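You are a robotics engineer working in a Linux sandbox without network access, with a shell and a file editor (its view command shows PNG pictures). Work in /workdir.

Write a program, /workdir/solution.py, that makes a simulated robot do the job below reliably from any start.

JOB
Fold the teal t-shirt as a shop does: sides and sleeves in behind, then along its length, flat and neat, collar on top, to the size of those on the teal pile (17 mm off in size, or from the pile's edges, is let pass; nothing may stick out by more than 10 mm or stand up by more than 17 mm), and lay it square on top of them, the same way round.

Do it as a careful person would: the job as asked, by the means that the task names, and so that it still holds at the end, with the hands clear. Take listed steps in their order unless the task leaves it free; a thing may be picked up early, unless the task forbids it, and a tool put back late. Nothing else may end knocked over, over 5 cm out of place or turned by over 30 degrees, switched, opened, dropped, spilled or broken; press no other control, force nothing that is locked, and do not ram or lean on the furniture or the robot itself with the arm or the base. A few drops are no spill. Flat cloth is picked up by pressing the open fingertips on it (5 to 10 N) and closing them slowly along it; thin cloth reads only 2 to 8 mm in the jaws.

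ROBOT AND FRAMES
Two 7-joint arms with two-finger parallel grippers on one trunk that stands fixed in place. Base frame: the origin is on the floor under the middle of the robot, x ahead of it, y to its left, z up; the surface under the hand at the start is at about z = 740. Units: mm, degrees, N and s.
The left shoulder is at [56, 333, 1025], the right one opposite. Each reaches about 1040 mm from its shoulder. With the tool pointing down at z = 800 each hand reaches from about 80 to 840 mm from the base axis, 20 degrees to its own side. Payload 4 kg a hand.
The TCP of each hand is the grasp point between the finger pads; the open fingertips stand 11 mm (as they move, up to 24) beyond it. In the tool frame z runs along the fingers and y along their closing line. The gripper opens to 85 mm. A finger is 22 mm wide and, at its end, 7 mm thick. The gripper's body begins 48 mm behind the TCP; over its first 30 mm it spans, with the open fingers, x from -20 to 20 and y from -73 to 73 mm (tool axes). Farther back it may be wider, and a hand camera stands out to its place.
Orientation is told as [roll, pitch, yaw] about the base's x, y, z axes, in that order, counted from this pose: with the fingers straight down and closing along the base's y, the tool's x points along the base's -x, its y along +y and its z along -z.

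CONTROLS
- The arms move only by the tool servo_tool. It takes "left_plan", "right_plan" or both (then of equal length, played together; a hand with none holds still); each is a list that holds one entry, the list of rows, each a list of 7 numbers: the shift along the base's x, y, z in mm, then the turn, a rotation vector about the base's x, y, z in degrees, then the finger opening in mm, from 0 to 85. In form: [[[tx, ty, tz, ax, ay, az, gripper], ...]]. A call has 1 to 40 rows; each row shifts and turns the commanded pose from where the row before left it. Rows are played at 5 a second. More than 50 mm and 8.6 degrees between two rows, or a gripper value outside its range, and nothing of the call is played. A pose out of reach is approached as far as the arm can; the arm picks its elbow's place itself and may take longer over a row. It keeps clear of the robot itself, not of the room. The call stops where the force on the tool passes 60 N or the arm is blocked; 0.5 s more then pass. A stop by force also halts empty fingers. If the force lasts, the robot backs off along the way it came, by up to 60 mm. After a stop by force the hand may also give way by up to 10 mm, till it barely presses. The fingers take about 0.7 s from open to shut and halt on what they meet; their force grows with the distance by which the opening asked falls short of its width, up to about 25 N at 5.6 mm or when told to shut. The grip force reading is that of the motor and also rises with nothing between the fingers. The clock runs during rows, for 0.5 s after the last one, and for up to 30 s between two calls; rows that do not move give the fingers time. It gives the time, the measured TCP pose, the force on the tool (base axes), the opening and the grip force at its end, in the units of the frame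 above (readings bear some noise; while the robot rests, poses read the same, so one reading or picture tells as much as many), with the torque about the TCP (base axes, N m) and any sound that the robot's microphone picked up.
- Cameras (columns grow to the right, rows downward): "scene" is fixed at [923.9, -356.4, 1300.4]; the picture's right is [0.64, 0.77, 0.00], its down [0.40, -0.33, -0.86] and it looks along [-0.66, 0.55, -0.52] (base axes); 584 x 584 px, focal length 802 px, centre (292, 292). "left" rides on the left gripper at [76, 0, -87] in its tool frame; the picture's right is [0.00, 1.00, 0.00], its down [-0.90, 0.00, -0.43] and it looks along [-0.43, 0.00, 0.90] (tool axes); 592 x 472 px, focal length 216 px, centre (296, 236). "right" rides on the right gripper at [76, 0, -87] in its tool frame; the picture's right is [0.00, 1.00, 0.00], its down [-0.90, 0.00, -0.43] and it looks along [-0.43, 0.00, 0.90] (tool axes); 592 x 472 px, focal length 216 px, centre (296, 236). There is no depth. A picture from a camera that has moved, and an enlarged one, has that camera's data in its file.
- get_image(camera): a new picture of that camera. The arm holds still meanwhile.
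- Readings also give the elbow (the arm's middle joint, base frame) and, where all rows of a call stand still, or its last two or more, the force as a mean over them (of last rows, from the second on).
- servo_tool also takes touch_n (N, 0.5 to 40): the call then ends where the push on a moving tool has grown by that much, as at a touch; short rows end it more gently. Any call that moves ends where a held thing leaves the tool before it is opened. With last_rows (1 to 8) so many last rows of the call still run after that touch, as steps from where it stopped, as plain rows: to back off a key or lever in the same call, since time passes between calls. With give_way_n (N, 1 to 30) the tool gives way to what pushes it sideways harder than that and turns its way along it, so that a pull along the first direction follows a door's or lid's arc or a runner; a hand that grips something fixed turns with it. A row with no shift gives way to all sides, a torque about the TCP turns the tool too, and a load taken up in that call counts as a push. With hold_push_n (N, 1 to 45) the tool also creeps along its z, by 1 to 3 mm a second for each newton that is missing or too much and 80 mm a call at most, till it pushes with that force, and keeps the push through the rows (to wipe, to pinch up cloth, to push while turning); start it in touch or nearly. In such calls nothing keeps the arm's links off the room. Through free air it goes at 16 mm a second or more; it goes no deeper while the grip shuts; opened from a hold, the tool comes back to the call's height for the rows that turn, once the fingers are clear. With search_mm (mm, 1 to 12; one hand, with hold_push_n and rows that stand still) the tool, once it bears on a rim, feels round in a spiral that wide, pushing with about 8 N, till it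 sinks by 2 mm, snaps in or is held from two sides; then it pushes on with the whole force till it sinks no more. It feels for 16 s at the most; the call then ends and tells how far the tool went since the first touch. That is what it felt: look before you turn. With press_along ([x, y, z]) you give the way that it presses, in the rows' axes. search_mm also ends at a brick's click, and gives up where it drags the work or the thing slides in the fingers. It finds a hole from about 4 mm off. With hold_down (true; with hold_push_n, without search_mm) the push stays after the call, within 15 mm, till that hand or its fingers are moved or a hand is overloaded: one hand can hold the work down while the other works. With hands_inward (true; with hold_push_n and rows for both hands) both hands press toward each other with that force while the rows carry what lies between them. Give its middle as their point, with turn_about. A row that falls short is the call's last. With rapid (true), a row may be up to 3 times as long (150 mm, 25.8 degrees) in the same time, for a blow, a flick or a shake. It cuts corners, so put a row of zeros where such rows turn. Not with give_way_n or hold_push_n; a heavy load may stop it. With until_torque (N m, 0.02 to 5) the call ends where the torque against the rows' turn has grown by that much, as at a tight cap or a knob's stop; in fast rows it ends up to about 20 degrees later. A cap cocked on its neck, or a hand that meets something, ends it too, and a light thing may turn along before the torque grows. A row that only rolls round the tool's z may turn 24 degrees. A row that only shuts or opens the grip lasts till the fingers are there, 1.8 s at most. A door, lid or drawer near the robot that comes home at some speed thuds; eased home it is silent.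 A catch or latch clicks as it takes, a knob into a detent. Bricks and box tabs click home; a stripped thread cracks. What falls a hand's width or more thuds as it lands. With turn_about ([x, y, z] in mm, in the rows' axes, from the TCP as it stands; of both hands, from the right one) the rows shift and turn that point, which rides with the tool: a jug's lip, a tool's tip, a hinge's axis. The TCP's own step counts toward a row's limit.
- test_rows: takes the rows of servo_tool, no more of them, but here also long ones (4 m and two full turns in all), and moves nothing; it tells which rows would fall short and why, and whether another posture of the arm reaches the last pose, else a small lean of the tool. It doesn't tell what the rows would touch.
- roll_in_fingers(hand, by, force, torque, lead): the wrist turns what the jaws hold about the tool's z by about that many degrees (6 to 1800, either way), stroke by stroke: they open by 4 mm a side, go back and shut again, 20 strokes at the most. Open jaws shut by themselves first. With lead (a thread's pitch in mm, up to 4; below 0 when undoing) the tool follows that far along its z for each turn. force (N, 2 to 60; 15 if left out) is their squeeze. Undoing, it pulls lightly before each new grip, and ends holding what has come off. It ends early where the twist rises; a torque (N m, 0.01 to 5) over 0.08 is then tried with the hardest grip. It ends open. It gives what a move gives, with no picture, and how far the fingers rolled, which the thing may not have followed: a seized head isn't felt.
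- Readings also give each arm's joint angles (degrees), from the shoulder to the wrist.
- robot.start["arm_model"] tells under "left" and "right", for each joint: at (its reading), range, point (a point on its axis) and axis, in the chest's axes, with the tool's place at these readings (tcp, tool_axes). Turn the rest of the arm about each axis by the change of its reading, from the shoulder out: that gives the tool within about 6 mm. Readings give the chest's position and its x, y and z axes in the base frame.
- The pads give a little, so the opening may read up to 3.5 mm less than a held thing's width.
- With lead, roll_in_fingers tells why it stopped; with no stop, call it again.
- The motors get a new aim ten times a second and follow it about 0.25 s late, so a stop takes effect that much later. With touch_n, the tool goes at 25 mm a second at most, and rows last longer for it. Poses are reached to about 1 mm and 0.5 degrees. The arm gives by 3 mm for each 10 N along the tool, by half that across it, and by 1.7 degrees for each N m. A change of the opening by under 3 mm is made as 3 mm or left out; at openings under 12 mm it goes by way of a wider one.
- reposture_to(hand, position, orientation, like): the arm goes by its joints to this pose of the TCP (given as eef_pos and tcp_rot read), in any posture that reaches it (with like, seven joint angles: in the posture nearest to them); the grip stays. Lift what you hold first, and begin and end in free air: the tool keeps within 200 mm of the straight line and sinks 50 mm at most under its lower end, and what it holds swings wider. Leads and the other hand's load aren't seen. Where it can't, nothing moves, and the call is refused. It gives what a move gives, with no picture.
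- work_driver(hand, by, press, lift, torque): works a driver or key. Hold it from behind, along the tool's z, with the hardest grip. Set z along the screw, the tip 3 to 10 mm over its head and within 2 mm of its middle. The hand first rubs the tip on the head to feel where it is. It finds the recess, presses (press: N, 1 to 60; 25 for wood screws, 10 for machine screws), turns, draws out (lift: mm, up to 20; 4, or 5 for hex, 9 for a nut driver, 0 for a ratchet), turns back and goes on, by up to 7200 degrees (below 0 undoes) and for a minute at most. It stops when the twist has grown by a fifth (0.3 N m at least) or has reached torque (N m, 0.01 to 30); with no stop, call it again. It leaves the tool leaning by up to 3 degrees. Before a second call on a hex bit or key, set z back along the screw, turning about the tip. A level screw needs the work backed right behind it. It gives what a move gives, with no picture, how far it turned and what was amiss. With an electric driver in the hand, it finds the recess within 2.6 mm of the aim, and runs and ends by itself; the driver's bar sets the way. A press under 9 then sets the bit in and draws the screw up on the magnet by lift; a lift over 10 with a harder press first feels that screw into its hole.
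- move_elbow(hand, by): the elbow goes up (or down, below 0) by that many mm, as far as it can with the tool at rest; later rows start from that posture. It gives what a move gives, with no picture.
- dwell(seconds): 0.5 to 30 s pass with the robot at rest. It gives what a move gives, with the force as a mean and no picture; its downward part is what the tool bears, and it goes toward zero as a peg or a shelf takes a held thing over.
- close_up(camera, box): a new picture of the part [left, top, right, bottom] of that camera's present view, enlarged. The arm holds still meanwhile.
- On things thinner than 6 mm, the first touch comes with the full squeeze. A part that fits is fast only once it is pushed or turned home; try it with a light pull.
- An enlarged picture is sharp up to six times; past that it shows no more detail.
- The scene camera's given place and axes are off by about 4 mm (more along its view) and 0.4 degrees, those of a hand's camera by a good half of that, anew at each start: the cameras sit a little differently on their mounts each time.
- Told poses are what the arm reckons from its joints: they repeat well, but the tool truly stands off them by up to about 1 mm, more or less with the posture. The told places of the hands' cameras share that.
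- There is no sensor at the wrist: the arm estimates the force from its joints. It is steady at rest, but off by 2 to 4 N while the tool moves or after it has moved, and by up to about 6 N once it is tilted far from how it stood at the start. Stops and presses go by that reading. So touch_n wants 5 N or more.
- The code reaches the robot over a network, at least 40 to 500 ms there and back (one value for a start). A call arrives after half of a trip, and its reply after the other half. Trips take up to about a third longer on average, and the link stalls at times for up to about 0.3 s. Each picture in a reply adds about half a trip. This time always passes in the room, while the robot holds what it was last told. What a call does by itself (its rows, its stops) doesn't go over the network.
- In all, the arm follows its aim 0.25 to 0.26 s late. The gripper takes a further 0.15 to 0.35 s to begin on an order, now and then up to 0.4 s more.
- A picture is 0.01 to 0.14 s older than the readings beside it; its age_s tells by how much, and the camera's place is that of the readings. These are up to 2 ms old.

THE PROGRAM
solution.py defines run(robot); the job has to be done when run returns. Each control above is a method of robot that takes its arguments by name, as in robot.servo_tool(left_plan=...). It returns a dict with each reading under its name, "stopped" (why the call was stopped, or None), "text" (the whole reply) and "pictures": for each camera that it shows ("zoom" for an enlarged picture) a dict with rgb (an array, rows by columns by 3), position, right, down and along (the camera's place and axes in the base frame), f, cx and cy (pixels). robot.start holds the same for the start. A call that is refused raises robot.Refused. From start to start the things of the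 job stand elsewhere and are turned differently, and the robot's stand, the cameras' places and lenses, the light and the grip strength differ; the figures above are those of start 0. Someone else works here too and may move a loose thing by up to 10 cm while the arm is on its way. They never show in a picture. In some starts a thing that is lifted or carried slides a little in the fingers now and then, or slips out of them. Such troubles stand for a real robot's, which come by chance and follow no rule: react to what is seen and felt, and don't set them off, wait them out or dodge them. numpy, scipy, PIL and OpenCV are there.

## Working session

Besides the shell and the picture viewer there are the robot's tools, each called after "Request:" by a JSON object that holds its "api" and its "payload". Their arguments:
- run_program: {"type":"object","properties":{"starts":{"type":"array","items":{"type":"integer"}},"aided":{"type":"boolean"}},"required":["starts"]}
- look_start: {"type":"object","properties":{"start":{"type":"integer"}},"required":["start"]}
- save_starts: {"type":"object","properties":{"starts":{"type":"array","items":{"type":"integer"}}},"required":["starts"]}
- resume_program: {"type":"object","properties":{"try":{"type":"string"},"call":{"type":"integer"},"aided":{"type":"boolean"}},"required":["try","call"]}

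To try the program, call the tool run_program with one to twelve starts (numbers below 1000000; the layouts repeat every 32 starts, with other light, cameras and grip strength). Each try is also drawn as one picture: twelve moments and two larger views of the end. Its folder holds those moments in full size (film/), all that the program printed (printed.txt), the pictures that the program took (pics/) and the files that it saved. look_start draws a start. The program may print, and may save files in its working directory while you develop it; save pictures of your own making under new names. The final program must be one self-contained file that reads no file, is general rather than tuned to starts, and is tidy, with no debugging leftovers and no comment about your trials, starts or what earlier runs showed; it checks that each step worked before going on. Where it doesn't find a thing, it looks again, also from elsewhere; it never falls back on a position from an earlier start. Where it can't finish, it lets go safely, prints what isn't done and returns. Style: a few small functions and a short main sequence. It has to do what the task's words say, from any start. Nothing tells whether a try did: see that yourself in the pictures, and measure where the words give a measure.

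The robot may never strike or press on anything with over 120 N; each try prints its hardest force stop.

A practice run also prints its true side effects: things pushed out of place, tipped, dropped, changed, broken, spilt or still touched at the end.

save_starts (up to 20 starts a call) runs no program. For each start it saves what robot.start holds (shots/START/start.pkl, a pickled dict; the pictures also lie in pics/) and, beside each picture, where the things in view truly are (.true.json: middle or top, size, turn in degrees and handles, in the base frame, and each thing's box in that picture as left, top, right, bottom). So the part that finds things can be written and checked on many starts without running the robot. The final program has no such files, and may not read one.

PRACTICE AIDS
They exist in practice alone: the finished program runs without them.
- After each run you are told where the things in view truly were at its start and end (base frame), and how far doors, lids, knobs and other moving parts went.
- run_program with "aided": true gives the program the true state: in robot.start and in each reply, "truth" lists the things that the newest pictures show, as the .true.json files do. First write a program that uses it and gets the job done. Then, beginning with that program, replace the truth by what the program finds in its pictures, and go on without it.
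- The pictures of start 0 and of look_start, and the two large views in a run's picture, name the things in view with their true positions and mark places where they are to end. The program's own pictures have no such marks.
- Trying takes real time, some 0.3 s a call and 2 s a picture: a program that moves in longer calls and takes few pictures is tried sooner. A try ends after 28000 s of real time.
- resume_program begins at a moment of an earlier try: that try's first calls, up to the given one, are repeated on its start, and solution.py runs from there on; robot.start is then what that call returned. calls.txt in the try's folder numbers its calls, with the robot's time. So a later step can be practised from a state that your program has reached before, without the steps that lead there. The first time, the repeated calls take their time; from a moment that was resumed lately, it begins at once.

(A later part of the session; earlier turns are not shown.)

View /tmp/o.jpg

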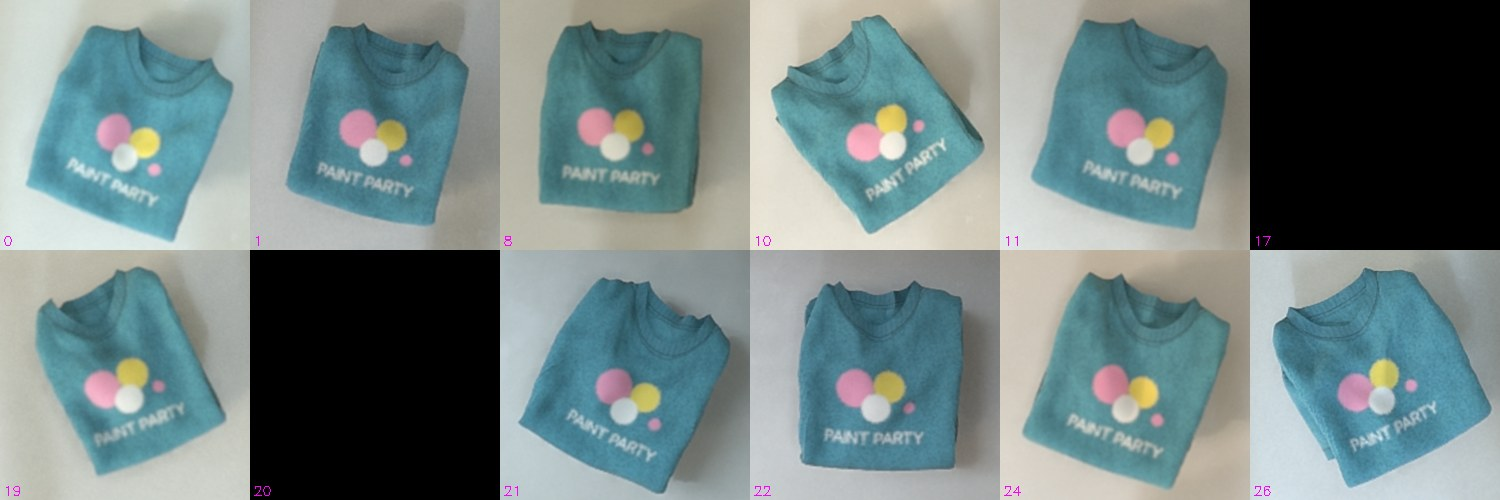

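```bash
cd /workdir/dev; wc -l core.py; sed -n 1,330p core.py
```

```text
915 core.py
"""Fold the teal t-shirt as a shop does and lay it square on the pile.

Places on the table are complex numbers x + iy (base frame, mm); heights count from the table top.
In a frame's own terms a place is s + it: s along its axis, t to the left of it.
"""
from collections import namedtuple
from contextlib import suppress

import cv2
import numpy as np
from scipy.spatial import cKDTree
from scipy.spatial.transform import Rotation as Rot

HANDS = ("left", "right")
OTHER = {"left": "right", "right": "left"}
SIGN = {"left": 1, "right": -1}
SHOULDER = {"left": 58 + 333j, "right": 58 - 333j}
SHOULDER_Z, UPPER_ARM, FOREARM, HAND, REACH = 1025, 421, 314, 309, 950
TABLE_Z, PILE_HEIGHT = 740, 62
OPEN = 85
LENGTH, WIDTH, THICKNESS = 229, 189, 21  # of a shirt on the pile
STRIP = 175  # between the side folds, which widen later

# Half outlines: of the collar, of the open shirt, and of a shirt on the pile.
COLLAR = [-16, -12 + 28j, 49j, -12 + 62j, -27 + 95j, -36 + 113j]
SHIRT = [-203, -217 + 49j, -180 + 122j, -115 + 215j, -32 + 195j, -35 + 158j, 217 + 148j, 217]
FOLDED = [97, 100 + 28j, 108 + 49j, 96 + 61j, 87 + 86j, 70 + 90j, -60 + 85j, -104 + 81j, -109 + 50j, -110]

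# Where the stacked shirt is pressed flat, with the fingers so far apart and with that force.
PATS = [(55, 85, 20), (20, 85, 20), (-15, 85, 20), (20, 30, 20), (-15 + 28j, 60, 20), (45 + 28j, 60, 16), (45 - 28j, 60, 16),
        (-48, 85, 16), (-78, 85, 10)]

# Where a hand pinches, the heading of its camera's side, its lean, and the way from which one finger sweeps in.
Grip = namedtuple("Grip", "place side lean out", defaults=[0])


class Trouble(Exception):
    """A step did not work."""


class Frame(namedtuple("Frame", "origin axis")):
    """A place and a unit direction on the table."""

    def __call__(self, local):
        return self.origin + self.axis * local

    def local(self, place):
        return (place - self.origin) / self.axis

    def at(self, local, toward=1):
        return Frame(self(local), self.axis * toward / abs(toward))


def unit(degrees):
    return np.exp(1j * np.radians(degrees))


def heading(vector):
    return np.degrees(np.angle(vector))


def wrap(degrees):
    return (degrees + 180) % 360 - 180


def xy(places):
    return np.stack([np.real(places), np.imag(places)], -1)


# ---------------------------------------------------------------- arms
# A pose: x, y and height of the fingertips, heading of the camera's side, lean (x, y), opening.

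def tool_turn(side, lean):
    return Rot.from_rotvec([lean.imag, -lean.real, 0], degrees=True) * Rot.from_euler("z", side + 180, degrees=True)


def tcp(pose):
    """The TCP's position and turn at a pose."""
    turn = tool_turn(pose[3], complex(*pose[4:6]))
    x, y, z = turn.apply(np.diag([-1, 1, -1]))
    length = np.interp(pose[6], [20, 40, 60, 85], [24.2, 22.5, 18.7, 10.7])
    drop = -z[2] * length + 11 * abs(x[2]) + (pose[6] / 2 + 7) * abs(y[2])
    tip = z * length - x * 11 * np.clip(4 * x[2], -1, 1)
    return np.array([pose[0] - tip[0], pose[1] - tip[1], TABLE_Z + pose[2] + drop]), turn


def strain(hand, pose):
    """How far a pose lies outside the arm's easy range; 0 within it."""
    position, turn = tcp(pose)
    fingers = turn.apply([0, 0, -1])
    wrist = position - HAND * fingers - [*xy(SHOULDER[hand]), SHOULDER_Z]
    d = np.linalg.norm(wrist)
    if not 290 < d < 700:
        return max(d - 700, 290 - d) + 1
    along = (UPPER_ARM ** 2 - FOREARM ** 2 + d * d) / (2 * d)
    up = np.array([0, 0, 1]) - wrist * wrist[2] / d ** 2
    elbow = wrist * along / d + up / np.linalg.norm(up) * np.sqrt(UPPER_ARM ** 2 - along ** 2)
    return max(0, np.degrees(np.arccos((wrist - elbow) @ fingers / FOREARM)) - 106)


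def pose(hand, place, height, opening, side, lean=0, level=False):
    """The reachable pose nearest to the wished lean. If level, it leans only across the jaws' closing line."""
    way = unit(side if level else heading(place - SHOULDER[hand]))
    leans = lean + np.array(sorted(range(-60, 90, 3), key=abs)) * way
    return min((np.array([*xy(place), height, side, *xy(lean), opening]) for lean in leans if abs(lean) < 88),
               key=lambda p: strain(hand, p))


def rows_along(poses):
    steps = [tcp(p) for p in poses]
    return np.array([[*(b[0] - a[0]), *(b[1] * a[1].inv()).as_rotvec(degrees=True), poses[-1][6]]
                     for a, b in zip(steps, steps[1:])])


def leg(start, goal, step):
    """The hands' poses and rows from a start to a goal, a pair for each row."""
    for count in range(1, 200):
        poses = np.linspace(start, goal, count + 1)
        rows = np.stack([rows_along(one) for one in poses.swapaxes(0, 1)], 1)
        if np.linalg.norm(rows[..., :3], axis=-1).max() < step and np.linalg.norm(rows[..., 3:6], axis=-1).max() < 8.4:
            return list(zip(poses[1:], rows))


class Arms:
    """The robot with its newest readings."""

    def __init__(self, robot):
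        self.robot, self.state = robot, dict(robot.start)
        self.opening = {h: min(self.state[h + "_finger_gap"], OPEN) for h in HANDS}

    def call(self, tool, **arguments):
        try:
            reply = getattr(self.robot, tool)(**arguments)
        except self.robot.Refused as refusal:
            raise Trouble(f"{tool} was refused: {refusal}") from refusal
        self.state.update(reply)
        return reply

    def play(self, rows, **options):
        """Play rows; tell why they were stopped, if so."""
        self.opening.update({h: r[-1][6] for h, r in rows.items()})
        plans = {h + "_plan": [np.array(r, float).tolist()] for h, r in rows.items()}
        return self.call("servo_tool", **plans, **options)["stopped"]

    def here(self, hand):
        """The hand's present pose; its heading counts on past half a turn, as the wrist does."""
        position = np.array(self.state[hand + "_eef_pos"])
        turn = Rot.from_euler("xyz", self.state[hand + "_tcp_rot"], degrees=True)
        fingers = turn.apply([0, 0, -1])
        lean = unit(heading(complex(*fingers[:2]))) * np.degrees(np.arccos(np.clip(-fingers[2], -1, 1)))
        side = heading(complex(*(tool_turn(-180, lean).inv() * turn).apply([-1, 0, 0])[:2]))
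        about = heading(complex(*position[:2]) - SHOULDER[hand]) - SIGN[hand] * self.state[hand + "_joint angles"][6]
        result = np.array([0, 0, 0, about + wrap(side - about), *xy(lean), self.opening[hand]])
        result[:3] = position - tcp(result)[0]
        return result

    def place(self, hand):
        return complex(*self.here(hand)[:2])

    def half_span(self):
        return abs(self.place("left") - self.place("right")) / 2

    def holds(self, hand):
        return self.opening[hand] == 0 and self.state[hand + "_finger_gap"] > .6

    def move(self, *goals, step=45, **options):
        """Take the hands together through goals, each a pose for every hand; after a hitch go on from where they are."""
        hands, goals = list(goals[0]), [np.array(list(goal.values())) for goal in goals]
        for _ in range(5):
            goals = [np.array([self.here(h) for h in hands]), *goals]
            poses, rows = map(np.array, zip(*(row for a, b in zip(goals, goals[1:]) for row in leg(a, b, step))))
            stopped = self.play(dict(zip(hands, rows[:40].swapaxes(0, 1))), **options)
            if stopped and "touch_n" in options:
                return
            if stopped and "left the tool" not in stopped:
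                raise Trouble(stopped)
            off = abs(poses[:40] - [self.here(h) for h in hands])[..., :4].max((1, 2))
            done = len(off) if off[-1] < 7 else off.argmin() + 1
            if done == len(poses) and off[-1] < 7:
                return
            if done < 40 and not stopped:
                self.raise_elbows(hands)
            poses[..., 6] = rows[..., 6]
            goals = poses[min(done, len(poses) - 1):]
        raise Trouble("a hand does not reach its place")

    def lifted(self, hands, by):
        return {h: self.here(h) + [0, 0, by, 0, 0, 0, 0] for h in hands}

    def raise_elbows(self, hands):
        """Bring elbows that have swung aside back up, clear of the other arm and of the room."""
        for hand in hands:
            arm = Frame(SHOULDER[hand], unit(heading(self.place(hand) - SHOULDER[hand])))
            if abs(arm.local(complex(*self.state[hand + "_elbow"][:2])).imag) > 45:
                self.call("move_elbow", hand=hand, by=150)

    def straighten(self, hand, goal):
        """Bring a hand to a pose in free air with its elbow up and no joint wound far, unless it is so."""
        way, k = heading(complex(*goal[:2]) - SHOULDER[hand]), SIGN[hand]
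        like = np.array([-k * way, 20, 0, 80, 0, 75, k * (way - goal[3])])
        if abs(self.here(hand) - goal)[:4].max() > 7 or abs(like - self.state[hand + "_joint angles"])[[0, 2]].max() > 35:
            position, turn = tcp(goal)
            self.call("reposture_to", hand=hand, position=position.tolist(),
                      orientation=turn.as_euler("xyz", degrees=True).tolist(), like=like.tolist())

    def picture(self, hand):
        return self.call("get_image", camera=hand)["pictures"][hand]


# ---------------------------------------------------------------- pictures

def pixels(picture, places, height):
    ray = np.concatenate([xy(places), np.full((*np.shape(places), 1), TABLE_Z + height)], -1) - picture["position"]
    depth = np.maximum(ray @ picture["along"], 1)
    return [(picture[c] - .5 + picture["f"] * (ray @ picture[axis]) / depth).astype(np.float32)
            for c, axis in (("cx", "right"), ("cy", "down"))]


def blurred(image, by=.6):
    return cv2.GaussianBlur(image.astype(np.float32), (0, 0), by)


def colours(picture, places, height):
    """The colours seen at a grid of places; black where the fingers or the picture's rim hide them."""
    rgb = blurred(picture["rgb"])
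    rgb[262:, :222] = rgb[262:, 370:] = rgb[370:] = 0
    return cv2.remap(rgb, *pixels(picture, places, height), cv2.INTER_LINEAR)


def grid(centre, half, pitch):
    steps = np.arange(-half, half + 1, pitch)
    return centre + steps[:, None] + 1j * steps


def inks(rgb):
    """Masks of the teal cloth and of its pink and yellow print, with the table taken as grey."""
    light = rgb.sum(-1)
    table = np.median(rgb[light >= np.percentile(light[light > 0], 55)], axis=0)
    r, g, b = np.moveaxis(rgb / table + .01, -1, 0)
    teal = (2 * r < .68 * (g + b)) & (g > .75 * b) & (g > .15)
    pink = (r > 1.25 * g) & (b > 1.08 * g) & (r > .4)
    yellow = (g > 1.45 * b) & (r > g) & (r > .5)
    return teal, pink | yellow


def contours(mask):
    mask = cv2.morphologyEx(mask.astype(np.uint8), cv2.MORPH_OPEN, np.ones((3, 3)))
    found = cv2.findContours(mask, cv2.RETR_EXTERNAL, cv2.CHAIN_APPROX_NONE)[0]
    return sorted((c for c in found if cv2.contourArea(c) > 2500), key=cv2.contourArea, reverse=True)


def cloth(picture, centre, height, pile=None):
    """The outline of the teal thing nearest to a place, the pile left out, and whether its print shows."""
    places = grid(centre, 390, 1.5)
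    teal, ink = inks(colours(picture, places, height))
    if pile:
        hidden = np.zeros(picture["rgb"].shape[:2], np.uint8)
        rim = np.vstack([np.stack(pixels(picture, pile(mirrored(FOLDED) * 1.13), z), -1) for z in (0, PILE_HEIGHT)])
        cv2.fillConvexPoly(hidden, cv2.convexHull(rim.round().astype(np.int32)), 1)
        teal &= cv2.remap(hidden, *pixels(picture, places, height), cv2.INTER_NEAREST) == 0
    found = contours(teal)
    if not found:
        raise Trouble("no teal cloth is in view")
    nearest = max(found, key=lambda c: cv2.pointPolygonTest(c, (len(places) / 2,) * 2, True))
    inside = cv2.fillConvexPoly(np.zeros(teal.shape, np.uint8), cv2.convexHull(nearest), 1) > 0
    mask = (teal | (blurred(ink & inside, 10) > .02)) & inside
    mask = cv2.morphologyEx(mask.astype(np.uint8), cv2.MORPH_CLOSE, cv2.getStructuringElement(cv2.MORPH_ELLIPSE, (11, 11)))
    columns, rows = contours(mask)[0][:, 0].T
    return places[rows, columns], (ink & inside).sum() > 200


def teal_things(pictures):
    """The middles of the teal things on the table, from right to left."""
    places, things = grid(500, 900, 5), []
    for picture in pictures:
        teal = inks(colours(picture, places, 40))[0].astype(np.uint8)
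        mask = cv2.morphologyEx(cv2.medianBlur(teal, 3), cv2.MORPH_CLOSE, np.ones((11, 11)))
        depth = 5 * cv2.distanceTransform(mask, cv2.DIST_L2, 5)
        while True:
            for place in things:
                depth[abs(places - place) < 170] = 0
            if depth.max() < 35:
                break
            things.append(places.flat[depth.argmax()])
    return sorted(things[:2], key=np.imag)


def strongest_border(pictures, origin, headings, half, distances):
    """The straight border, bright to dark as seen from the origin, as a frame that points across it."""
    best = (-1, None)
    for angle in headings:
        places = origin + unit(angle) * (distances[:, None] + 1j * np.linspace(-half, half, 41))
        drops = []
        for picture in pictures:
            light = colours(picture, places, 0).mean(-1)
            drops.append(np.clip(np.log((light[:-3] + 5) / (light[3:] + 5)), -.5, .5) * (light[3:] > 0))
        score = np.max(drops, 0).mean(1)
        border = Frame(origin + unit(angle) * distances[score.argmax() + 2], unit(angle))
        best = max(best, (score.max(), border), key=lambda b: b[0])
    return best[1]


def weave(picture):
    """The fine pattern of a picture, at an even contrast."""
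    light = picture["rgb"].mean(-1)
    fine = blurred(light, 1.2) - blurred(light, 4)
    return fine / np.sqrt(blurred(fine ** 2, 4) + 1e-6)


def relief(pictures, places, heights):
    """For a grid of places, the heights at which two pictures show the same weave; 0 where they do not."""
    weaves = [weave(picture) for picture in pictures]
    match = np.array([blurred(np.prod([cv2.remap(w, *pixels(p, places, z), cv2.INTER_LINEAR) for w, p in zip(weaves, pictures)], 0), 6)
                      for z in heights])
    found = np.where(match.max(0) > .35, heights[match.argmax(0)], 0)
    return cv2.morphologyEx(found.astype(np.uint8), cv2.MORPH_OPEN, np.ones((7, 7)))


def layer_left_behind(picture, hand):
    """Whether cloth shows outside the shut outer finger."""
    teal = inks(blurred(picture["rgb"])[:300])[0][:, ::SIGN[hand]]
    return teal[262:, 240:276].sum() > 70


# ---------------------------------------------------------------- outlines

def along(points, pitch):
    """Evenly spaced points round a polygon."""
    ring = np.append(points, points[0])
    way = np.append(0, np.cumsum(abs(np.diff(ring))))
```

```bash
cd /workdir/dev; sed -n 330,640p core.py
```

```text
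    way = np.append(0, np.cumsum(abs(np.diff(ring))))
    return np.interp(np.arange(0, way[-1], pitch), way, ring)


def mirrored(half):
    return along(np.append(half, np.conj(half[-2:0:-1])), 6)


def area(edge):
    return cv2.contourArea(xy(edge).astype(np.float32))


def fit(model, edge, headings=range(0, 360, 30)):
    """The frame in which a model outline lies best on an edge, and their mean distance."""
    tree, best = cKDTree(xy(edge)), (None, np.inf)
    for angle in headings:
        frame = Frame(edge.mean() - unit(angle) * model.mean(), unit(angle))
        for reach in np.geomspace(80, 6, 45):
            distance, index = tree.query(xy(frame(model)))
            weights = (1 + (distance / reach) ** 2) ** -2
            ours, theirs = np.average(model, weights=weights), np.average(edge[index], weights=weights)
            axis = unit(heading(np.sum(weights * (edge[index] - theirs) * np.conj(model - ours))))
            frame = Frame(theirs - axis * ours, axis)
        best = min(best, (frame, np.minimum(distance, 20).mean()), key=lambda b: b[1])
    return best


def sharpest_corners(edge):
    """Places just inside two sharp corners that lie well apart; of a drawn-out outline, one of them is the farthest."""
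    edge = along(edge, 2)
    ahead, behind = (np.roll(edge, k) - edge for k in (-20, 20))
    turn = heading(ahead / -behind)
    turn *= np.sign(turn.sum())
    first = (turn + edge.real * (abs(edge - edge.mean()).max() > 160)).argmax()
    second = np.where(abs(edge - edge[first]) > 130, turn, -180).argmax()
    left_first = sorted((first, second), key=lambda i: -edge[i].imag)
    return [edge[i] + inset * unit(heading(ahead[i] + behind[i])) for i, inset in zip(left_first, (21, 18))]


def extreme(edge, direction):
    return edge[(edge * np.conj(direction)).real.argmax()]


def side_at(edge, s, k):
    """Where an outline's left (k = 1) or right side lies at a place along it."""
    return k * (k * edge.imag[abs(edge.real - s) <= max(4, abs(edge.real - s).min())]).max()


def end_at(edge, t):
    """Where an outline's far end lies at a place across it."""
    return side_at(1j * np.conj(edge), t, 1)


def width_at(edge, s):
    return side_at(edge, s, 1) - side_at(edge, s, -1)


def middle(edge, s):
    return s + .5j * (side_at(edge, s, 1) + side_at(edge, s, -1))


def far_corner(edge, k):
    """A place just inside an outline's far left (k = 1) or right corner."""
    s = end_at(edge, side_at(edge, extreme(edge, 1 + k * 1j).real - 14, k) - 18 * k) - 14
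    return s + 1j * (side_at(edge, s, k) - 10 * k)


def collar_frame(edge, about):
    """The frame of a shirt that lies with its collar toward the robot: from between the neck's peaks to the hem."""
    local = about.local(edge)
    hem = middle(local, local.real.max() - 45)
    body = local[abs(local.imag - hem.imag) < 125]
    line = -np.append(np.conj(COLLAR[:0:-1]), COLLAR)
    model = along(np.append(line, line[-2:0:-1]), 5)
    neck = fit(model, body[body.real < body.real.min() + 45], (-10, 10))[0].origin
    return about.at(neck, hem - neck)


def strip_frame(edge, about):
    """The frame of a shirt with its sides folded in: from the collar along its middle."""
    local = about.local(edge)
    a, b = (np.mean(span) + 1j * np.median([middle(local, s).imag for s in np.linspace(*span, 9)])
            for span in ((45, 130), (290, 400)))
    line = about.at(a, b - a)
    return line.at(line.local(edge).real.min())


def packet_frame(edge, about):
    """The frame at the middle of a folded shirt."""
    local = about.local(edge)
    a, b = middle(local, local.real.min() + 35), middle(local, local.real.max() - 55)
    line = about.at(a, b - a)
    local = line.local(edge)
    return line.at((local.real.min() + local.real.max()) / 2)


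# ---------------------------------------------------------------- looking

def look_pose(hand, view, height):
    return pose(hand, view(-60), height - 110, OPEN, heading(view.axis), 9 * view.axis, True)


def rest_pose(hand):
    return pose(hand, SHOULDER[hand] + 440, 290, OPEN, 0, 9, True)


def look(arms, hand, view, height):
    """A picture from above a frame's origin, with the other hand out of the way."""
    goal = {hand: look_pose(hand, view, height), OTHER[hand]: rest_pose(OTHER[hand])}
    with suppress(Trouble):
        arms.move(goal)
    for h in goal:
        arms.straighten(h, goal[h])
    return arms.picture(hand)


def find(arms, hand, view, height, level, pile=None):
    """The outline at a level and the print of the teal thing at a frame's origin; looks around if it is not there."""
    for shift in (0, 120j, -120j, -100):
        with suppress(Trouble):
            return cloth(look(arms, hand, view.at(shift), height), view.origin, level, pile)
    raise Trouble("the cloth is not to be found")


def find_pile(arms, place, axis):
    for _ in range(3):
        edge, _ = find(arms, "right", Frame(place, axis), 430, PILE_HEIGHT - 9)
        pile, error = fit(mirrored(FOLDED), edge[abs(edge - place) < 200])
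        if error < 3 and abs(pile.origin - place) < 60:
            return pile
        place = pile.origin
    raise Trouble("the pile is not to be found")


def highest_spot(arms, pile):
    """Where the stacked shirt stands up most, and by how much over the thickness of the others."""
    zooms, top = [], PILE_HEIGHT + THICKNESS
    for shift in (45j, -45j):
        u, v = pixels(look(arms, "right", Frame(pile(shift), 1), 400), grid(pile.origin, 150, 300), top)
        box = np.clip([[u.min(), v.min()], [u.max(), v.max()]], 0, [592, 472]).astype(int).ravel().tolist()
        zooms.append(arms.call("close_up", camera="right", box=box)["pictures"]["zoom"])
    local = grid(0, 72, 1)
    heights = relief(zooms, pile(local), np.arange(PILE_HEIGHT, top + 40))
    return local.flat[blurred(heights, 2).argmax()], int(heights.max()) - top


def work_place(table, left_edge, pile):
    """The frame for the flat shirt: near the table's front edge, beside the pile, with the hem in reach of both hands."""
    base = table.local(0)
    across = max(base.imag, table.local(pile(mirrored(FOLDED))).imag.max() + 255)
    sleeves = table.at(max(25, base.real + 290) + 120 + 1j * min(across, table.local(left_edge).imag - 300))
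    for turn in range(0, 12, 2):
        work = sleeves.at(0, unit(-turn)).at(-120)
        if abs(work(435 - 65j) - SHOULDER["right"]) < 865:
            break
    if abs(work(425 + 140j) - SHOULDER["left"]) > REACH:
        raise Trouble("the table has no place that both hands reach")
    return work


def survey(arms):
    """Find a place for the work, the pile and the loose shirt."""
    for reach, turn in ((380, 0), (480, 25)):
        for hand, k in SIGN.items():
            arms.straighten(hand, pose(hand, reach + 250j * k, 440, OPEN, turn * k, 6 * unit(turn * k), True))
        pictures = [arms.picture(h) for h in ("right", "left")]
        things = teal_things(pictures)
        if len(things) == 2:
            break
    else:
        raise Trouble("the shirt and the pile are not both to be found")
    table = strongest_border(pictures, things[1], np.arange(120, 241.), 350, np.arange(120, 480, 3.)).at(0, -1)
    left = strongest_border(pictures, table(120), [heading(table.axis) + 90], 90, np.arange(200, 900, 3.))
    pile = find_pile(arms, things[0], table.axis)
    return work_place(table, left.origin, pile), pile, things[1]


# ---------------------------------------------------------------- handling cloth

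def press(arms, openings, height, force):
    """Lower the fingertips from a height till they bear on the table."""
    for descent in ([(10 - height) / 3] * 3, [], []):
        arms.play({h: [[.02, 0, z, 0, 0, 0, gap] for z in descent + [0] * 7] for h, gap in openings.items()},
                  hold_push_n=force, press_along=[0, 0, -1])
        if all(arms.state[h + "_wrist_force"][2] > force - 2.5 for h in openings):
            return


def jaw_rows(gaps, out):
    """Rows that take the jaws through these openings while the finger opposite to `out` stays in place."""
    return [[*xy(out * (b - a) / 2 + .02), 0, 0, 0, 0, b] for a, b in zip(gaps, gaps[1:])]


def pinch(arms, grips, height, opening, under=None, force=7):
    """Press the open fingertips on the cloth and shut them along it. One hand may come in under the other's arm."""
    if len(grips) > 1 and abs(grips["left"].place - grips["right"].place) < 100:
        raise Trouble("the grips are too close together")

    def above(hands, z, gap):
        return {h: pose(h, g.place + g.out * gap / 2, z, gap, g.side, g.lean, True) for h, g in grips.items() if h in hands}

    way = [above(grips, z, opening) for z in (height + 100, height + 100, height)]
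    if under in grips:
        way[0][under][1] += 300 * SIGN[under]
        way[1][under][2] -= 65
    arms.move(*way)
    empty = list(grips)
    for gap in (opening, opening + 10, opening + 20):
        press(arms, dict.fromkeys(empty, gap), height, force)
        gaps = [*np.linspace(gap, 13, 6), 0, 0, 0, 0] if any(grips[h].out for h in empty) else [gap] + [0] * 5
        arms.play({h: jaw_rows(gaps, grips[h].out) for h in empty}, hold_push_n=force, press_along=[0, 0, -1])
        arms.play({h: [[0, 0, 12, 0, 0, 0, 0]] for h in empty})
        empty = [h for h in grips if not arms.holds(h)]
        if not empty:
            return
        arms.move(*[above(empty, height, min(gap + 10, OPEN))] * 4)
    raise Trouble("the fingers do not catch the cloth")


def let_go(arms, hands=HANDS):
    """Open the jaws where they are, draw them back off the cloth and lift them."""
    opened = {h: np.append(arms.here(h)[:6], 30) for h in hands}
    back = {h: p + [*tcp(p)[1].apply([0, 0, 35]), 0, 0, 0, 0] for h, p in opened.items()}
    arms.move(*[opened] * 4, back, {h: np.array([*p[:2], opened[h][2] + 110, *p[3:]]) for h, p in back.items()})


def open_outward(arms, outs, opening, wipe=0):
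    """Open the outer fingers, smooth the held edges down with the inner ones and lift the hands."""
    gaps = [6, *np.linspace(14, opening, 5), opening]
    rows = {h: jaw_rows(gaps, out) + [[*xy(out * wipe / 3), 3, 0, 0, 0, opening]] * 3 for h, out in outs.items()}
    if arms.play({h: r + [[0, 0, 35, 0, 0, 0, opening]] * 3 for h, r in rows.items()}):
        arms.move(*[arms.lifted(outs, 0)] * 3, arms.lifted(outs, 100))


def set_down(arms):
    """Lower what the hands still hold, let go of it and lift them."""
    holding = [h for h in HANDS if arms.holds(h)]
    with suppress(Trouble):
        if holding:
            arms.move({h: arms.lifted([h], min(0, 110 - arms.here(h)[2]))[h] for h in holding})
    low = [h for h in HANDS if h in holding or arms.here(h)[2] < 200]
    with suppress(Trouble):
        if low:
            let_go(arms, low)


def pair(frame, s, z, half, tilt=0, inward=0, turn=0, upright=90):
    """Poses of both shut hands, side by side on a frame's axis; the right one leans no more than upright allows."""
    leans = {"left": tilt - 1j * inward, "right": tilt + 1j * min(inward, upright)}
    return {h: pose(h, frame(s + 1j * half * k), z, 0, heading(frame.axis) - turn * k, leans[h] * frame.axis)
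            for h, k in SIGN.items()}


def side_grip(frame, place, k, inward=5, turn=0, tilt=10, sweep=0):
    """Jaws astride the left (k = 1) or right side of the cloth."""
    lean, out = tilt - 1j * inward * k, sweep * 1j * k
    return Grip(frame(place), heading(frame.axis) - turn * k, lean * frame.axis, out * frame.axis)


def sideways(frame):
    return {h: 1j * k * frame.axis for h, k in SIGN.items()}


def turned(grips, goals, course):
    """Poses from grips to goals; the course lists the share of the way, the height in ways and the share of the turn."""
    def between(hand, way, height, turn):
        a, b = grips[hand], goals[hand]
        lean = a.lean + (b.lean - a.lean) * turn - 10 * a.out * np.sin(np.pi * turn)
        return pose(hand, a.place + (b.place - a.place) * way, height * abs(b.place - a.place) + 8 * way, 0,
                    a.side + (b.side - a.side) * turn, lean)

    return [{h: between(h, *point) for h in grips} for point in course]


# ---------------------------------------------------------------- laying the shirt flat

def trail(arms, work, hand):
    """Draw down a shirt that hangs from one hand, so that it lies stretched out toward that hand's side."""
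    aside = pair(work, 200, 450, 300, 20)
    way = ((240, 450, 170), (390, 430, -30), (90, 5, 190))
    arms.move(*({**aside, hand: pair(work, s, z, t, 22, 8, 18)[hand]} for s, z, t in way))


def stretch(arms, work, slack, turn):
    """Lift what both hands hold and draw them apart, till it is taut if their grip is firm; tell half their distance."""
    arms.move(arms.lifted(HANDS, 150), pair(work, 240, 450, arms.half_span() - slack, 24, 8, turn))
    if all(map(arms.holds, HANDS)):
        firm = min(arms.state[h + "_gripper_force"] for h in HANDS) > 5.5
        arms.move(pair(work, 240, 450, 250 if firm else 163, 24, 8, turn), step=5.1, touch_n=5)
    holding = [h for h in HANDS if arms.holds(h)]
    if len(holding) == 2:
        return arms.half_span() - 5
    if holding:
        trail(arms, work, *holding)
    raise Trouble("the shirt slipped from the fingers")


def draw_in(arms, work, grips):
    """Lift the shirt and draw it down toward the robot."""
    pinch(arms, grips, 26, 30)
    half = stretch(arms, work, 0, 18)
    arms.move(*(pair(work, s, z, half, 22, 8, 18) for s, z in ((480, 370), (400, 275), (145, 22), (100, 5))))
    let_go(arms)


def draw_out(arms, work, grips, pile):
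    """Lift the shirt and draw it down away from the robot, the right hand clear of the pile."""
    pinch(arms, grips, 22, 36)
    half = stretch(arms, work, 15, 0)
    way = ((-20, 460, 10), (-20, 440, 10), (50, 350, 10), (375, 25, 30), (425, 5, 30))
    upright = np.interp(abs(pile(mirrored(FOLDED)) - work(410 - 1j * (half + 12))).min(), [80, 130], [6, 30])
```

```bash
cd /workdir/dev; sed -n 640,950p core.py
```

```text
    upright = np.interp(abs(pile(mirrored(FOLDED)) - work(410 - 1j * (half + 12))).min(), [80, 130], [6, 30])
    arms.move(*(pair(work, s, z, half, 15, inward, 0, upright) for s, z, inward in way))
    let_go(arms)


def heap_grips(work, edge):
    """Grips on the two sharpest corners, with the hands turned clear of each other."""
    places = dict(zip(HANDS, sorted(sharpest_corners(edge), key=lambda p: -work.local(p).imag)))
    grips = {}
    for hand in HANDS:
        side, across, tilt = heading(places[hand] - SHOULDER[hand]), places[OTHER[hand]] - places[hand], 18
        if abs(across) < 210:
            side, tilt = heading(across) + np.clip(wrap(side - heading(across)), -45, 45), 24
        grips[hand] = Grip(places[hand], side, tilt * unit(side))
    return grips


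def end_grips(view, edge, half=np.inf):
    """Grips on the corners of the end to which a frame points, within half of its axis; far ones turn toward their arm."""
    local, grips = view.local(edge), {}
    for hand, k in SIGN.items():
        place = view(far_corner(local.real + 1j * np.clip(local.imag, -half, half), k))
        arm = place - SHOULDER[hand]
        most = np.interp(abs(arm), [650, 750], [150, 40])
        side = heading(arm) + np.clip(heading(view.axis / arm), -most, most)
        grips[hand] = side_grip(Frame(place, unit(side)), 0, k)
    return grips


def near_grips(work, edge):
    """Grips on the two corners that lie toward the robot."""
    mirror = -np.conj(work.local(edge))
    return {h: side_grip(work, -np.conj(far_corner(mirror, k)), k) for h, k in SIGN.items()}


def open_further(arms, work, edge, face, pile):
    """Lift and lay the shirt once: to turn it round or over if it lies open, else by a straight far edge or by two corners."""
    if area(edge) > .75 * area(mirrored(SHIRT)):
        view = fit(mirrored(SHIRT), edge)[0].at(0, -1 if face else 1)
        off = heading(view.axis / work.axis)
        if abs(off) > 115:
            return draw_out(arms, work, end_grips(view.at(0, -1j * off), edge, 170), pile)
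        grips = end_grips(view, edge, 165)
        return draw_in(arms, work, grips) if face else draw_out(arms, work, grips, pile)
    grips = end_grips(work, edge)
    across = grips["left"].place - grips["right"].place
    local = edge * unit(90 - heading(across))
    if area(edge) > 50000 and abs(across) > 165 and width_at(local, local.real.max() - 30) > 175:
        return draw_out(arms, work, grips, pile)
    return draw_in(arms, work, heap_grips(work, edge))


def lies_flat(edge):
    """Whether an outline is that of the open shirt along the axis, from the origin to its hem."""
    shirt, error = fit(mirrored(SHIRT), edge, [0])
    hem = far_corner(edge, 1) - far_corner(edge, -1)
    return error < 7.2 and abs(shirt.origin - 225) < 60 and 235 < hem.imag < 310 and abs(hem.real) < 45 and edge.real.min() < 38


def lay_flat(arms, work, pile, heap):
    """Work the shirt till it lies flat on its front, collar toward the robot; tell its outline."""
    edge, face = find(arms, "left" if heap.imag > -120 else "right", Frame(heap, work.axis), 420, 12, pile)
    before = 0
    for _ in range(10):
        if not face and lies_flat(work.local(edge)):
            return edge
        stuck = not face and area(edge) > 70000 and abs(area(edge) - before) < 5000
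        before = 0 if stuck else area(edge)
        try:
            if stuck:
                draw_in(arms, work, near_grips(work, edge))
            else:
                open_further(arms, work, edge, face, pile)
        except Trouble:
            set_down(arms)
        edge, face = find(arms, "left", work.at(225), 540, 5, pile)
    raise Trouble("the shirt does not lie flat")


# ---------------------------------------------------------------- folding

def side_grips(shirt, edge, side):
    """Grips on one side's hem corner, for the hand of that side, and on its cuff, for the other."""
    k, local = SIGN[side], shirt.local(edge)
    s = np.clip(extreme(local[local.real < 200], 1j * k).real + 10, 115, 140)
    cuff = Grip(shirt(s + 1j * (side_at(local, s, k) - 12 * k)), heading(shirt.axis) + 25 * k, 25 * unit(25 * k) * shirt.axis)
    return {side: side_grip(shirt, far_corner(local, k), k), OTHER[side]: cuff}


def drag(arms, shirt, edge, side, by):
    """Draw the shirt toward one side, so that its other sleeve unrolls from under it; tell the grips then."""
    grips = side_grips(shirt, edge, side)
    pinch(arms, grips, 28, 38, OTHER[side])
    grips = {h: grip._replace(place=grip.place + 1j * SIGN[side] * by * shirt.axis) for h, grip in grips.items()}
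    arms.move({h: pose(h, grip.place, 14, 0, grip.side, grip.lean) for h, grip in grips.items()}, step=20)
    return grips


def turn_in(arms, shirt, grips, side):
    """Carry the held hem corner and cuff over the back, as if mirrored in the fold."""
    k, goals = SIGN[side], {}
    for hand, grip in grips.items():
        slack, lean = (34, (-25, 0, 10)) if hand == side else (41, (-45, -10, 15))
        goals[hand] = side_grip(shirt, np.conj(shirt.local(grip.place)) + 1j * k * (STRIP + slack), k, *lean)
    arc = ((.07, .21, .07), (.25, .36, .25), (.5, .42, .5), (.75, .36, .75), (.93, .21, .93), (1, .03, 1))
    arms.move(*turned(grips, goals, arc), step=30)
    let_go(arms, grips)


def fold_side(arms, shirt, pile, side, edge):
    """Fold in what lies beyond one side's fold till nothing does; tell the outline then."""
    for _ in range(3):
        grips = {h: grip for h, grip in side_grips(shirt, edge, side).items()
                 if SIGN[side] * shirt.local(grip.place).imag > STRIP / 2 + 24}
        if not grips:
            return edge
        pinch(arms, grips, 28, 38, OTHER[side])
        turn_in(arms, shirt, grips, side)
        edge, _ = find(arms, "left", shirt.at(215), 540, 9, pile)
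    raise Trouble(f"the {side} side does not stay folded")


def fold_sides(arms, work, pile, edge):
    """Free both sleeves and fold the sides with them over the back; tell the strip's frame and outline."""
    drag(arms, collar_frame(edge, work), edge, "left", 70)
    open_outward(arms, dict.fromkeys(HANDS, 1j * work.axis), 34, 10)
    edge, _ = find(arms, "left", work.at(225 + 60j), 540, 5, pile)
    shirt = collar_frame(edge, work)
    turn_in(arms, shirt.at(-80j), drag(arms, shirt, edge, "right", 80), "right")
    shirt = shirt.at(-80j)
    edge = fold_side(arms, shirt, pile, "right", find(arms, "left", shirt.at(215), 540, 9, pile)[0])
    a, b = (s + 1j * side_at(shirt.local(edge), s, -1) for s in (70, 370))
    shirt = shirt.at(a, b - a).at(-70 + .5j * STRIP)
    edge = fold_side(arms, shirt, pile, "left", edge)
    return strip_frame(edge, shirt), edge


def fold_length(arms, strip, edge):
    """Roll the collar's half over on the hem's, so low that the sleeves stay between the two."""
    local = strip.local(edge)
    places = {h: 38 + 1j * (side_at(local, 45, k) - 20 * k) for h, k in SIGN.items()}
    half = abs(places["left"] - places["right"]) / 2 + 4
    grips = {h: side_grip(strip, places[h], k, 12, 155, -20, 1) for h, k in SIGN.items()}
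    goals = {h: side_grip(strip, end_at(local, 0) - 10 + 1j * half * k, k, 24, 0, 20) for h, k in SIGN.items()}
    pinch(arms, grips, 32, 40)
    course = ((.02, .06, .15), (.07, .1, .45), (.17, .12, .75), (.3, .12, 1), (.6, .12, 1), (.85, .15, 1),
              (.966, .155, 1), (.992, .07, 1), (1, .01, 1))
    arms.move(*turned(grips, goals, course), step=30)
    open_outward(arms, sideways(strip), 36)


# ---------------------------------------------------------------- stacking

def take_packet(arms, strip, hem, pile):
    """Take all layers at both sides of the open end; tell the frame between the grips and their place in the packet."""
    for bite, margin in ((46, 28), (56, 42), (60, 50)):
        edge, face = find(arms, "left", strip.at(330), 440, 14, pile)
        packet = packet_frame(edge, strip)
        top, below = packet.local(edge), packet.local(hem)
        if not face or abs(np.ptp(top.real) - LENGTH) > 30 or np.ptp(top.imag) > WIDTH + 30:
            raise Trouble("the shirt is not folded to size")
        s = min(top.real.max() - 58, end_at(below, 0) - margin)
        outer = {h: k * side_at(top, s - 10, k) + 15 for h, k in SIGN.items()}
        inset = max(outer[h] - 15 - k * side_at(below, s + ds, k) for h, k in SIGN.items() for ds in (-10, 12))
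        gap = min(bite + 15 + np.clip(inset, 0, 14), OPEN)
        places = {h: s + 1j * k * (outer[h] - .65 * gap) for h, k in SIGN.items()}
        pinch(arms, {h: side_grip(packet, places[h], k, 16, 0, 20, .3) for h, k in SIGN.items()}, 38, gap, force=9)
        at, half = sum(places.values()) / 2, arms.half_span()
        held = packet.at(at)
        arms.move(pair(held, -8, 45, half, 20, 22), pair(held, -22, 80, half, 20, 22), step=30)
        arms.move(pair(held, -22, 80, half + 30, 20, 22), step=3.1, touch_n=5)
        if all(arms.holds(h) and not layer_left_behind(arms.picture(h), h) for h in HANDS):
            return held, at, s - top.real.min()
        half = arms.half_span() - 3
        arms.move(pair(held, -8, 45, half, 20, 22), pair(held, 2, 14, half, 20, 22), step=25)
        open_outward(arms, sideways(packet), 40, 6)
    raise Trouble("the fingers do not hold all layers")


def stack(arms, held, at, hang, pile):
    """Lift the held packet till it hangs, carry it over and draw it down on the pile."""
    half, top = arms.half_span() - 5, PILE_HEIGHT
    high = top + hang + 35
    arms.move(*(pair(held, s, z, half, tilt, 22) for s, z, tilt in ((-60, 130, 15), (-140, hang + 20, 10), (-170, high, 5))),
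              step=30)
    arms.raise_elbows(["right"])
    goal, near = pile.at(-5 + 1j * (at.imag - 5.5)), at.real - hang
    arms.move(pair(Frame(goal(0) + 100j, goal.axis), -100, high, half, 0, 22, 0, 10), step=35)
    arms.raise_elbows(["right"])
    if not all(map(arms.holds, HANDS)):
        arms.move(pair(held, -170, high, half, 5, 22), pair(held, 0, 15, half, 20, 22))
        raise Trouble("the folded shirt slipped from the fingers")
    way = ((near, hang + 35, 0), (near, hang - 5, 0), (near + 25, hang - 55, 5), (at.real - 18, 45, 18), (at.real + 4, 18, 20))
    way = [pair(goal, s, top + z, half, tilt, 22, 0, 10) for s, z, tilt in way]
    for poses in way:  # the more a hand leans inward, the lower its side hangs
        poses["left"][2] -= .22 * (sum(complex(*p[4:6]) for p in poses.values()) / pile.axis).imag
    arms.move(*way, step=25)
    open_outward(arms, sideways(pile), 40, 6)


def pat(arms, pile, pats):
    """Press the shirt flat on the pile with the right hand's open fingertips."""
    for place, gap, force in pats:
        above = {"right": pose("right", pile(place), PILE_HEIGHT + 50, gap, heading(pile.axis), 0, True)}
        arms.move(above, above)
        press(arms, {"right": gap}, 48, force)
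        arms.move(above)


def flatten(arms, pile):
    """Pat the stacked shirt all over, then wherever it still stands up; tell by how much it does in the end."""
    arms.move({"left": rest_pose("left")})
    pat(arms, pile, PATS)
    place, height = highest_spot(arms, pile)
    if height > 15:
        pat(arms, pile, [(complex(*np.clip(xy(place), -52, 52)), 30, 16)])
        place, height = highest_spot(arms, pile)
    return height


def push_pile(arms, pile, by, lean=0):
    """Slide the pile to its left (by > 0) or right with the open fingers of the right hand."""
    k, side = np.sign(by), heading(pile.axis) + 90
    touch = -k * (WIDTH / 2 + 11)

    def at(t, z):
        return {"right": pose("right", pile(1j * t), z, OPEN, side, lean * k * 1j * pile.axis, True)}

    arms.move(at(touch - 30 * k, 180), at(touch - 30 * k, 9))
    arms.move(at(touch + by, 9), at(touch + by - 25 * k, 9), step=10)
    arms.move(at(touch + by - 25 * k, 180))


def fetch_pile(arms, pile, axis):
    """Bring a pile that the left hand cannot serve nearer; tell where it is then."""
    pile = find_pile(arms, pile.origin, axis)
    by = next(t for t in range(0, 1000, 10) if t > 180 or abs(pile(60 + 1j * (60 + t)) - SHOULDER["left"]) < REACH)
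    if by < 20:
        return pile
    push_pile(arms, pile, by)
    return find_pile(arms, pile(1j * by), axis)


def check_stack(arms, pile, axis, height):
    """Look that the shirt on the pile has its size and place."""
    edge, face = find(arms, "right", Frame(pile.origin, axis), 430, PILE_HEIGHT + 13)
    local = pile.local(edge)
    off = np.array([local.real.max(), -local.real.min(), local.imag.max(), -local.imag.min()]) - np.repeat([LENGTH, WIDTH], 2) / 2
    if not face or off.max() > 10 or off.min() < -17:
        raise Trouble(f"the shirt is not square on the pile: its edges are {off.round()} mm off")
    if height > 17:
        raise Trouble(f"the shirt on the pile stands up by {height} mm")


def fold_and_stack(arms):
    work, pile, heap = survey(arms)
    edge = lay_flat(arms, work, pile, heap)
    strip, edge = fold_sides(arms, work, pile, edge)
    fold_length(arms, strip, edge)
    home, pile = pile, fetch_pile(arms, pile, work.axis)
    stack(arms, *take_packet(arms, strip, edge, pile), pile)
    height = flatten(arms, pile)
    back = pile.local(home.origin).imag
    if back < -25:
        push_pile(arms, pile, back, 25)
        pile = pile.at(1j * back)
    check_stack(arms, pile, work.axis, height)


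def run(robot):
    arms = Arms(robot)
    try:
        fold_and_stack(arms)
    except Trouble as trouble:
        set_down(arms)
        print("Not done:", trouble)
```

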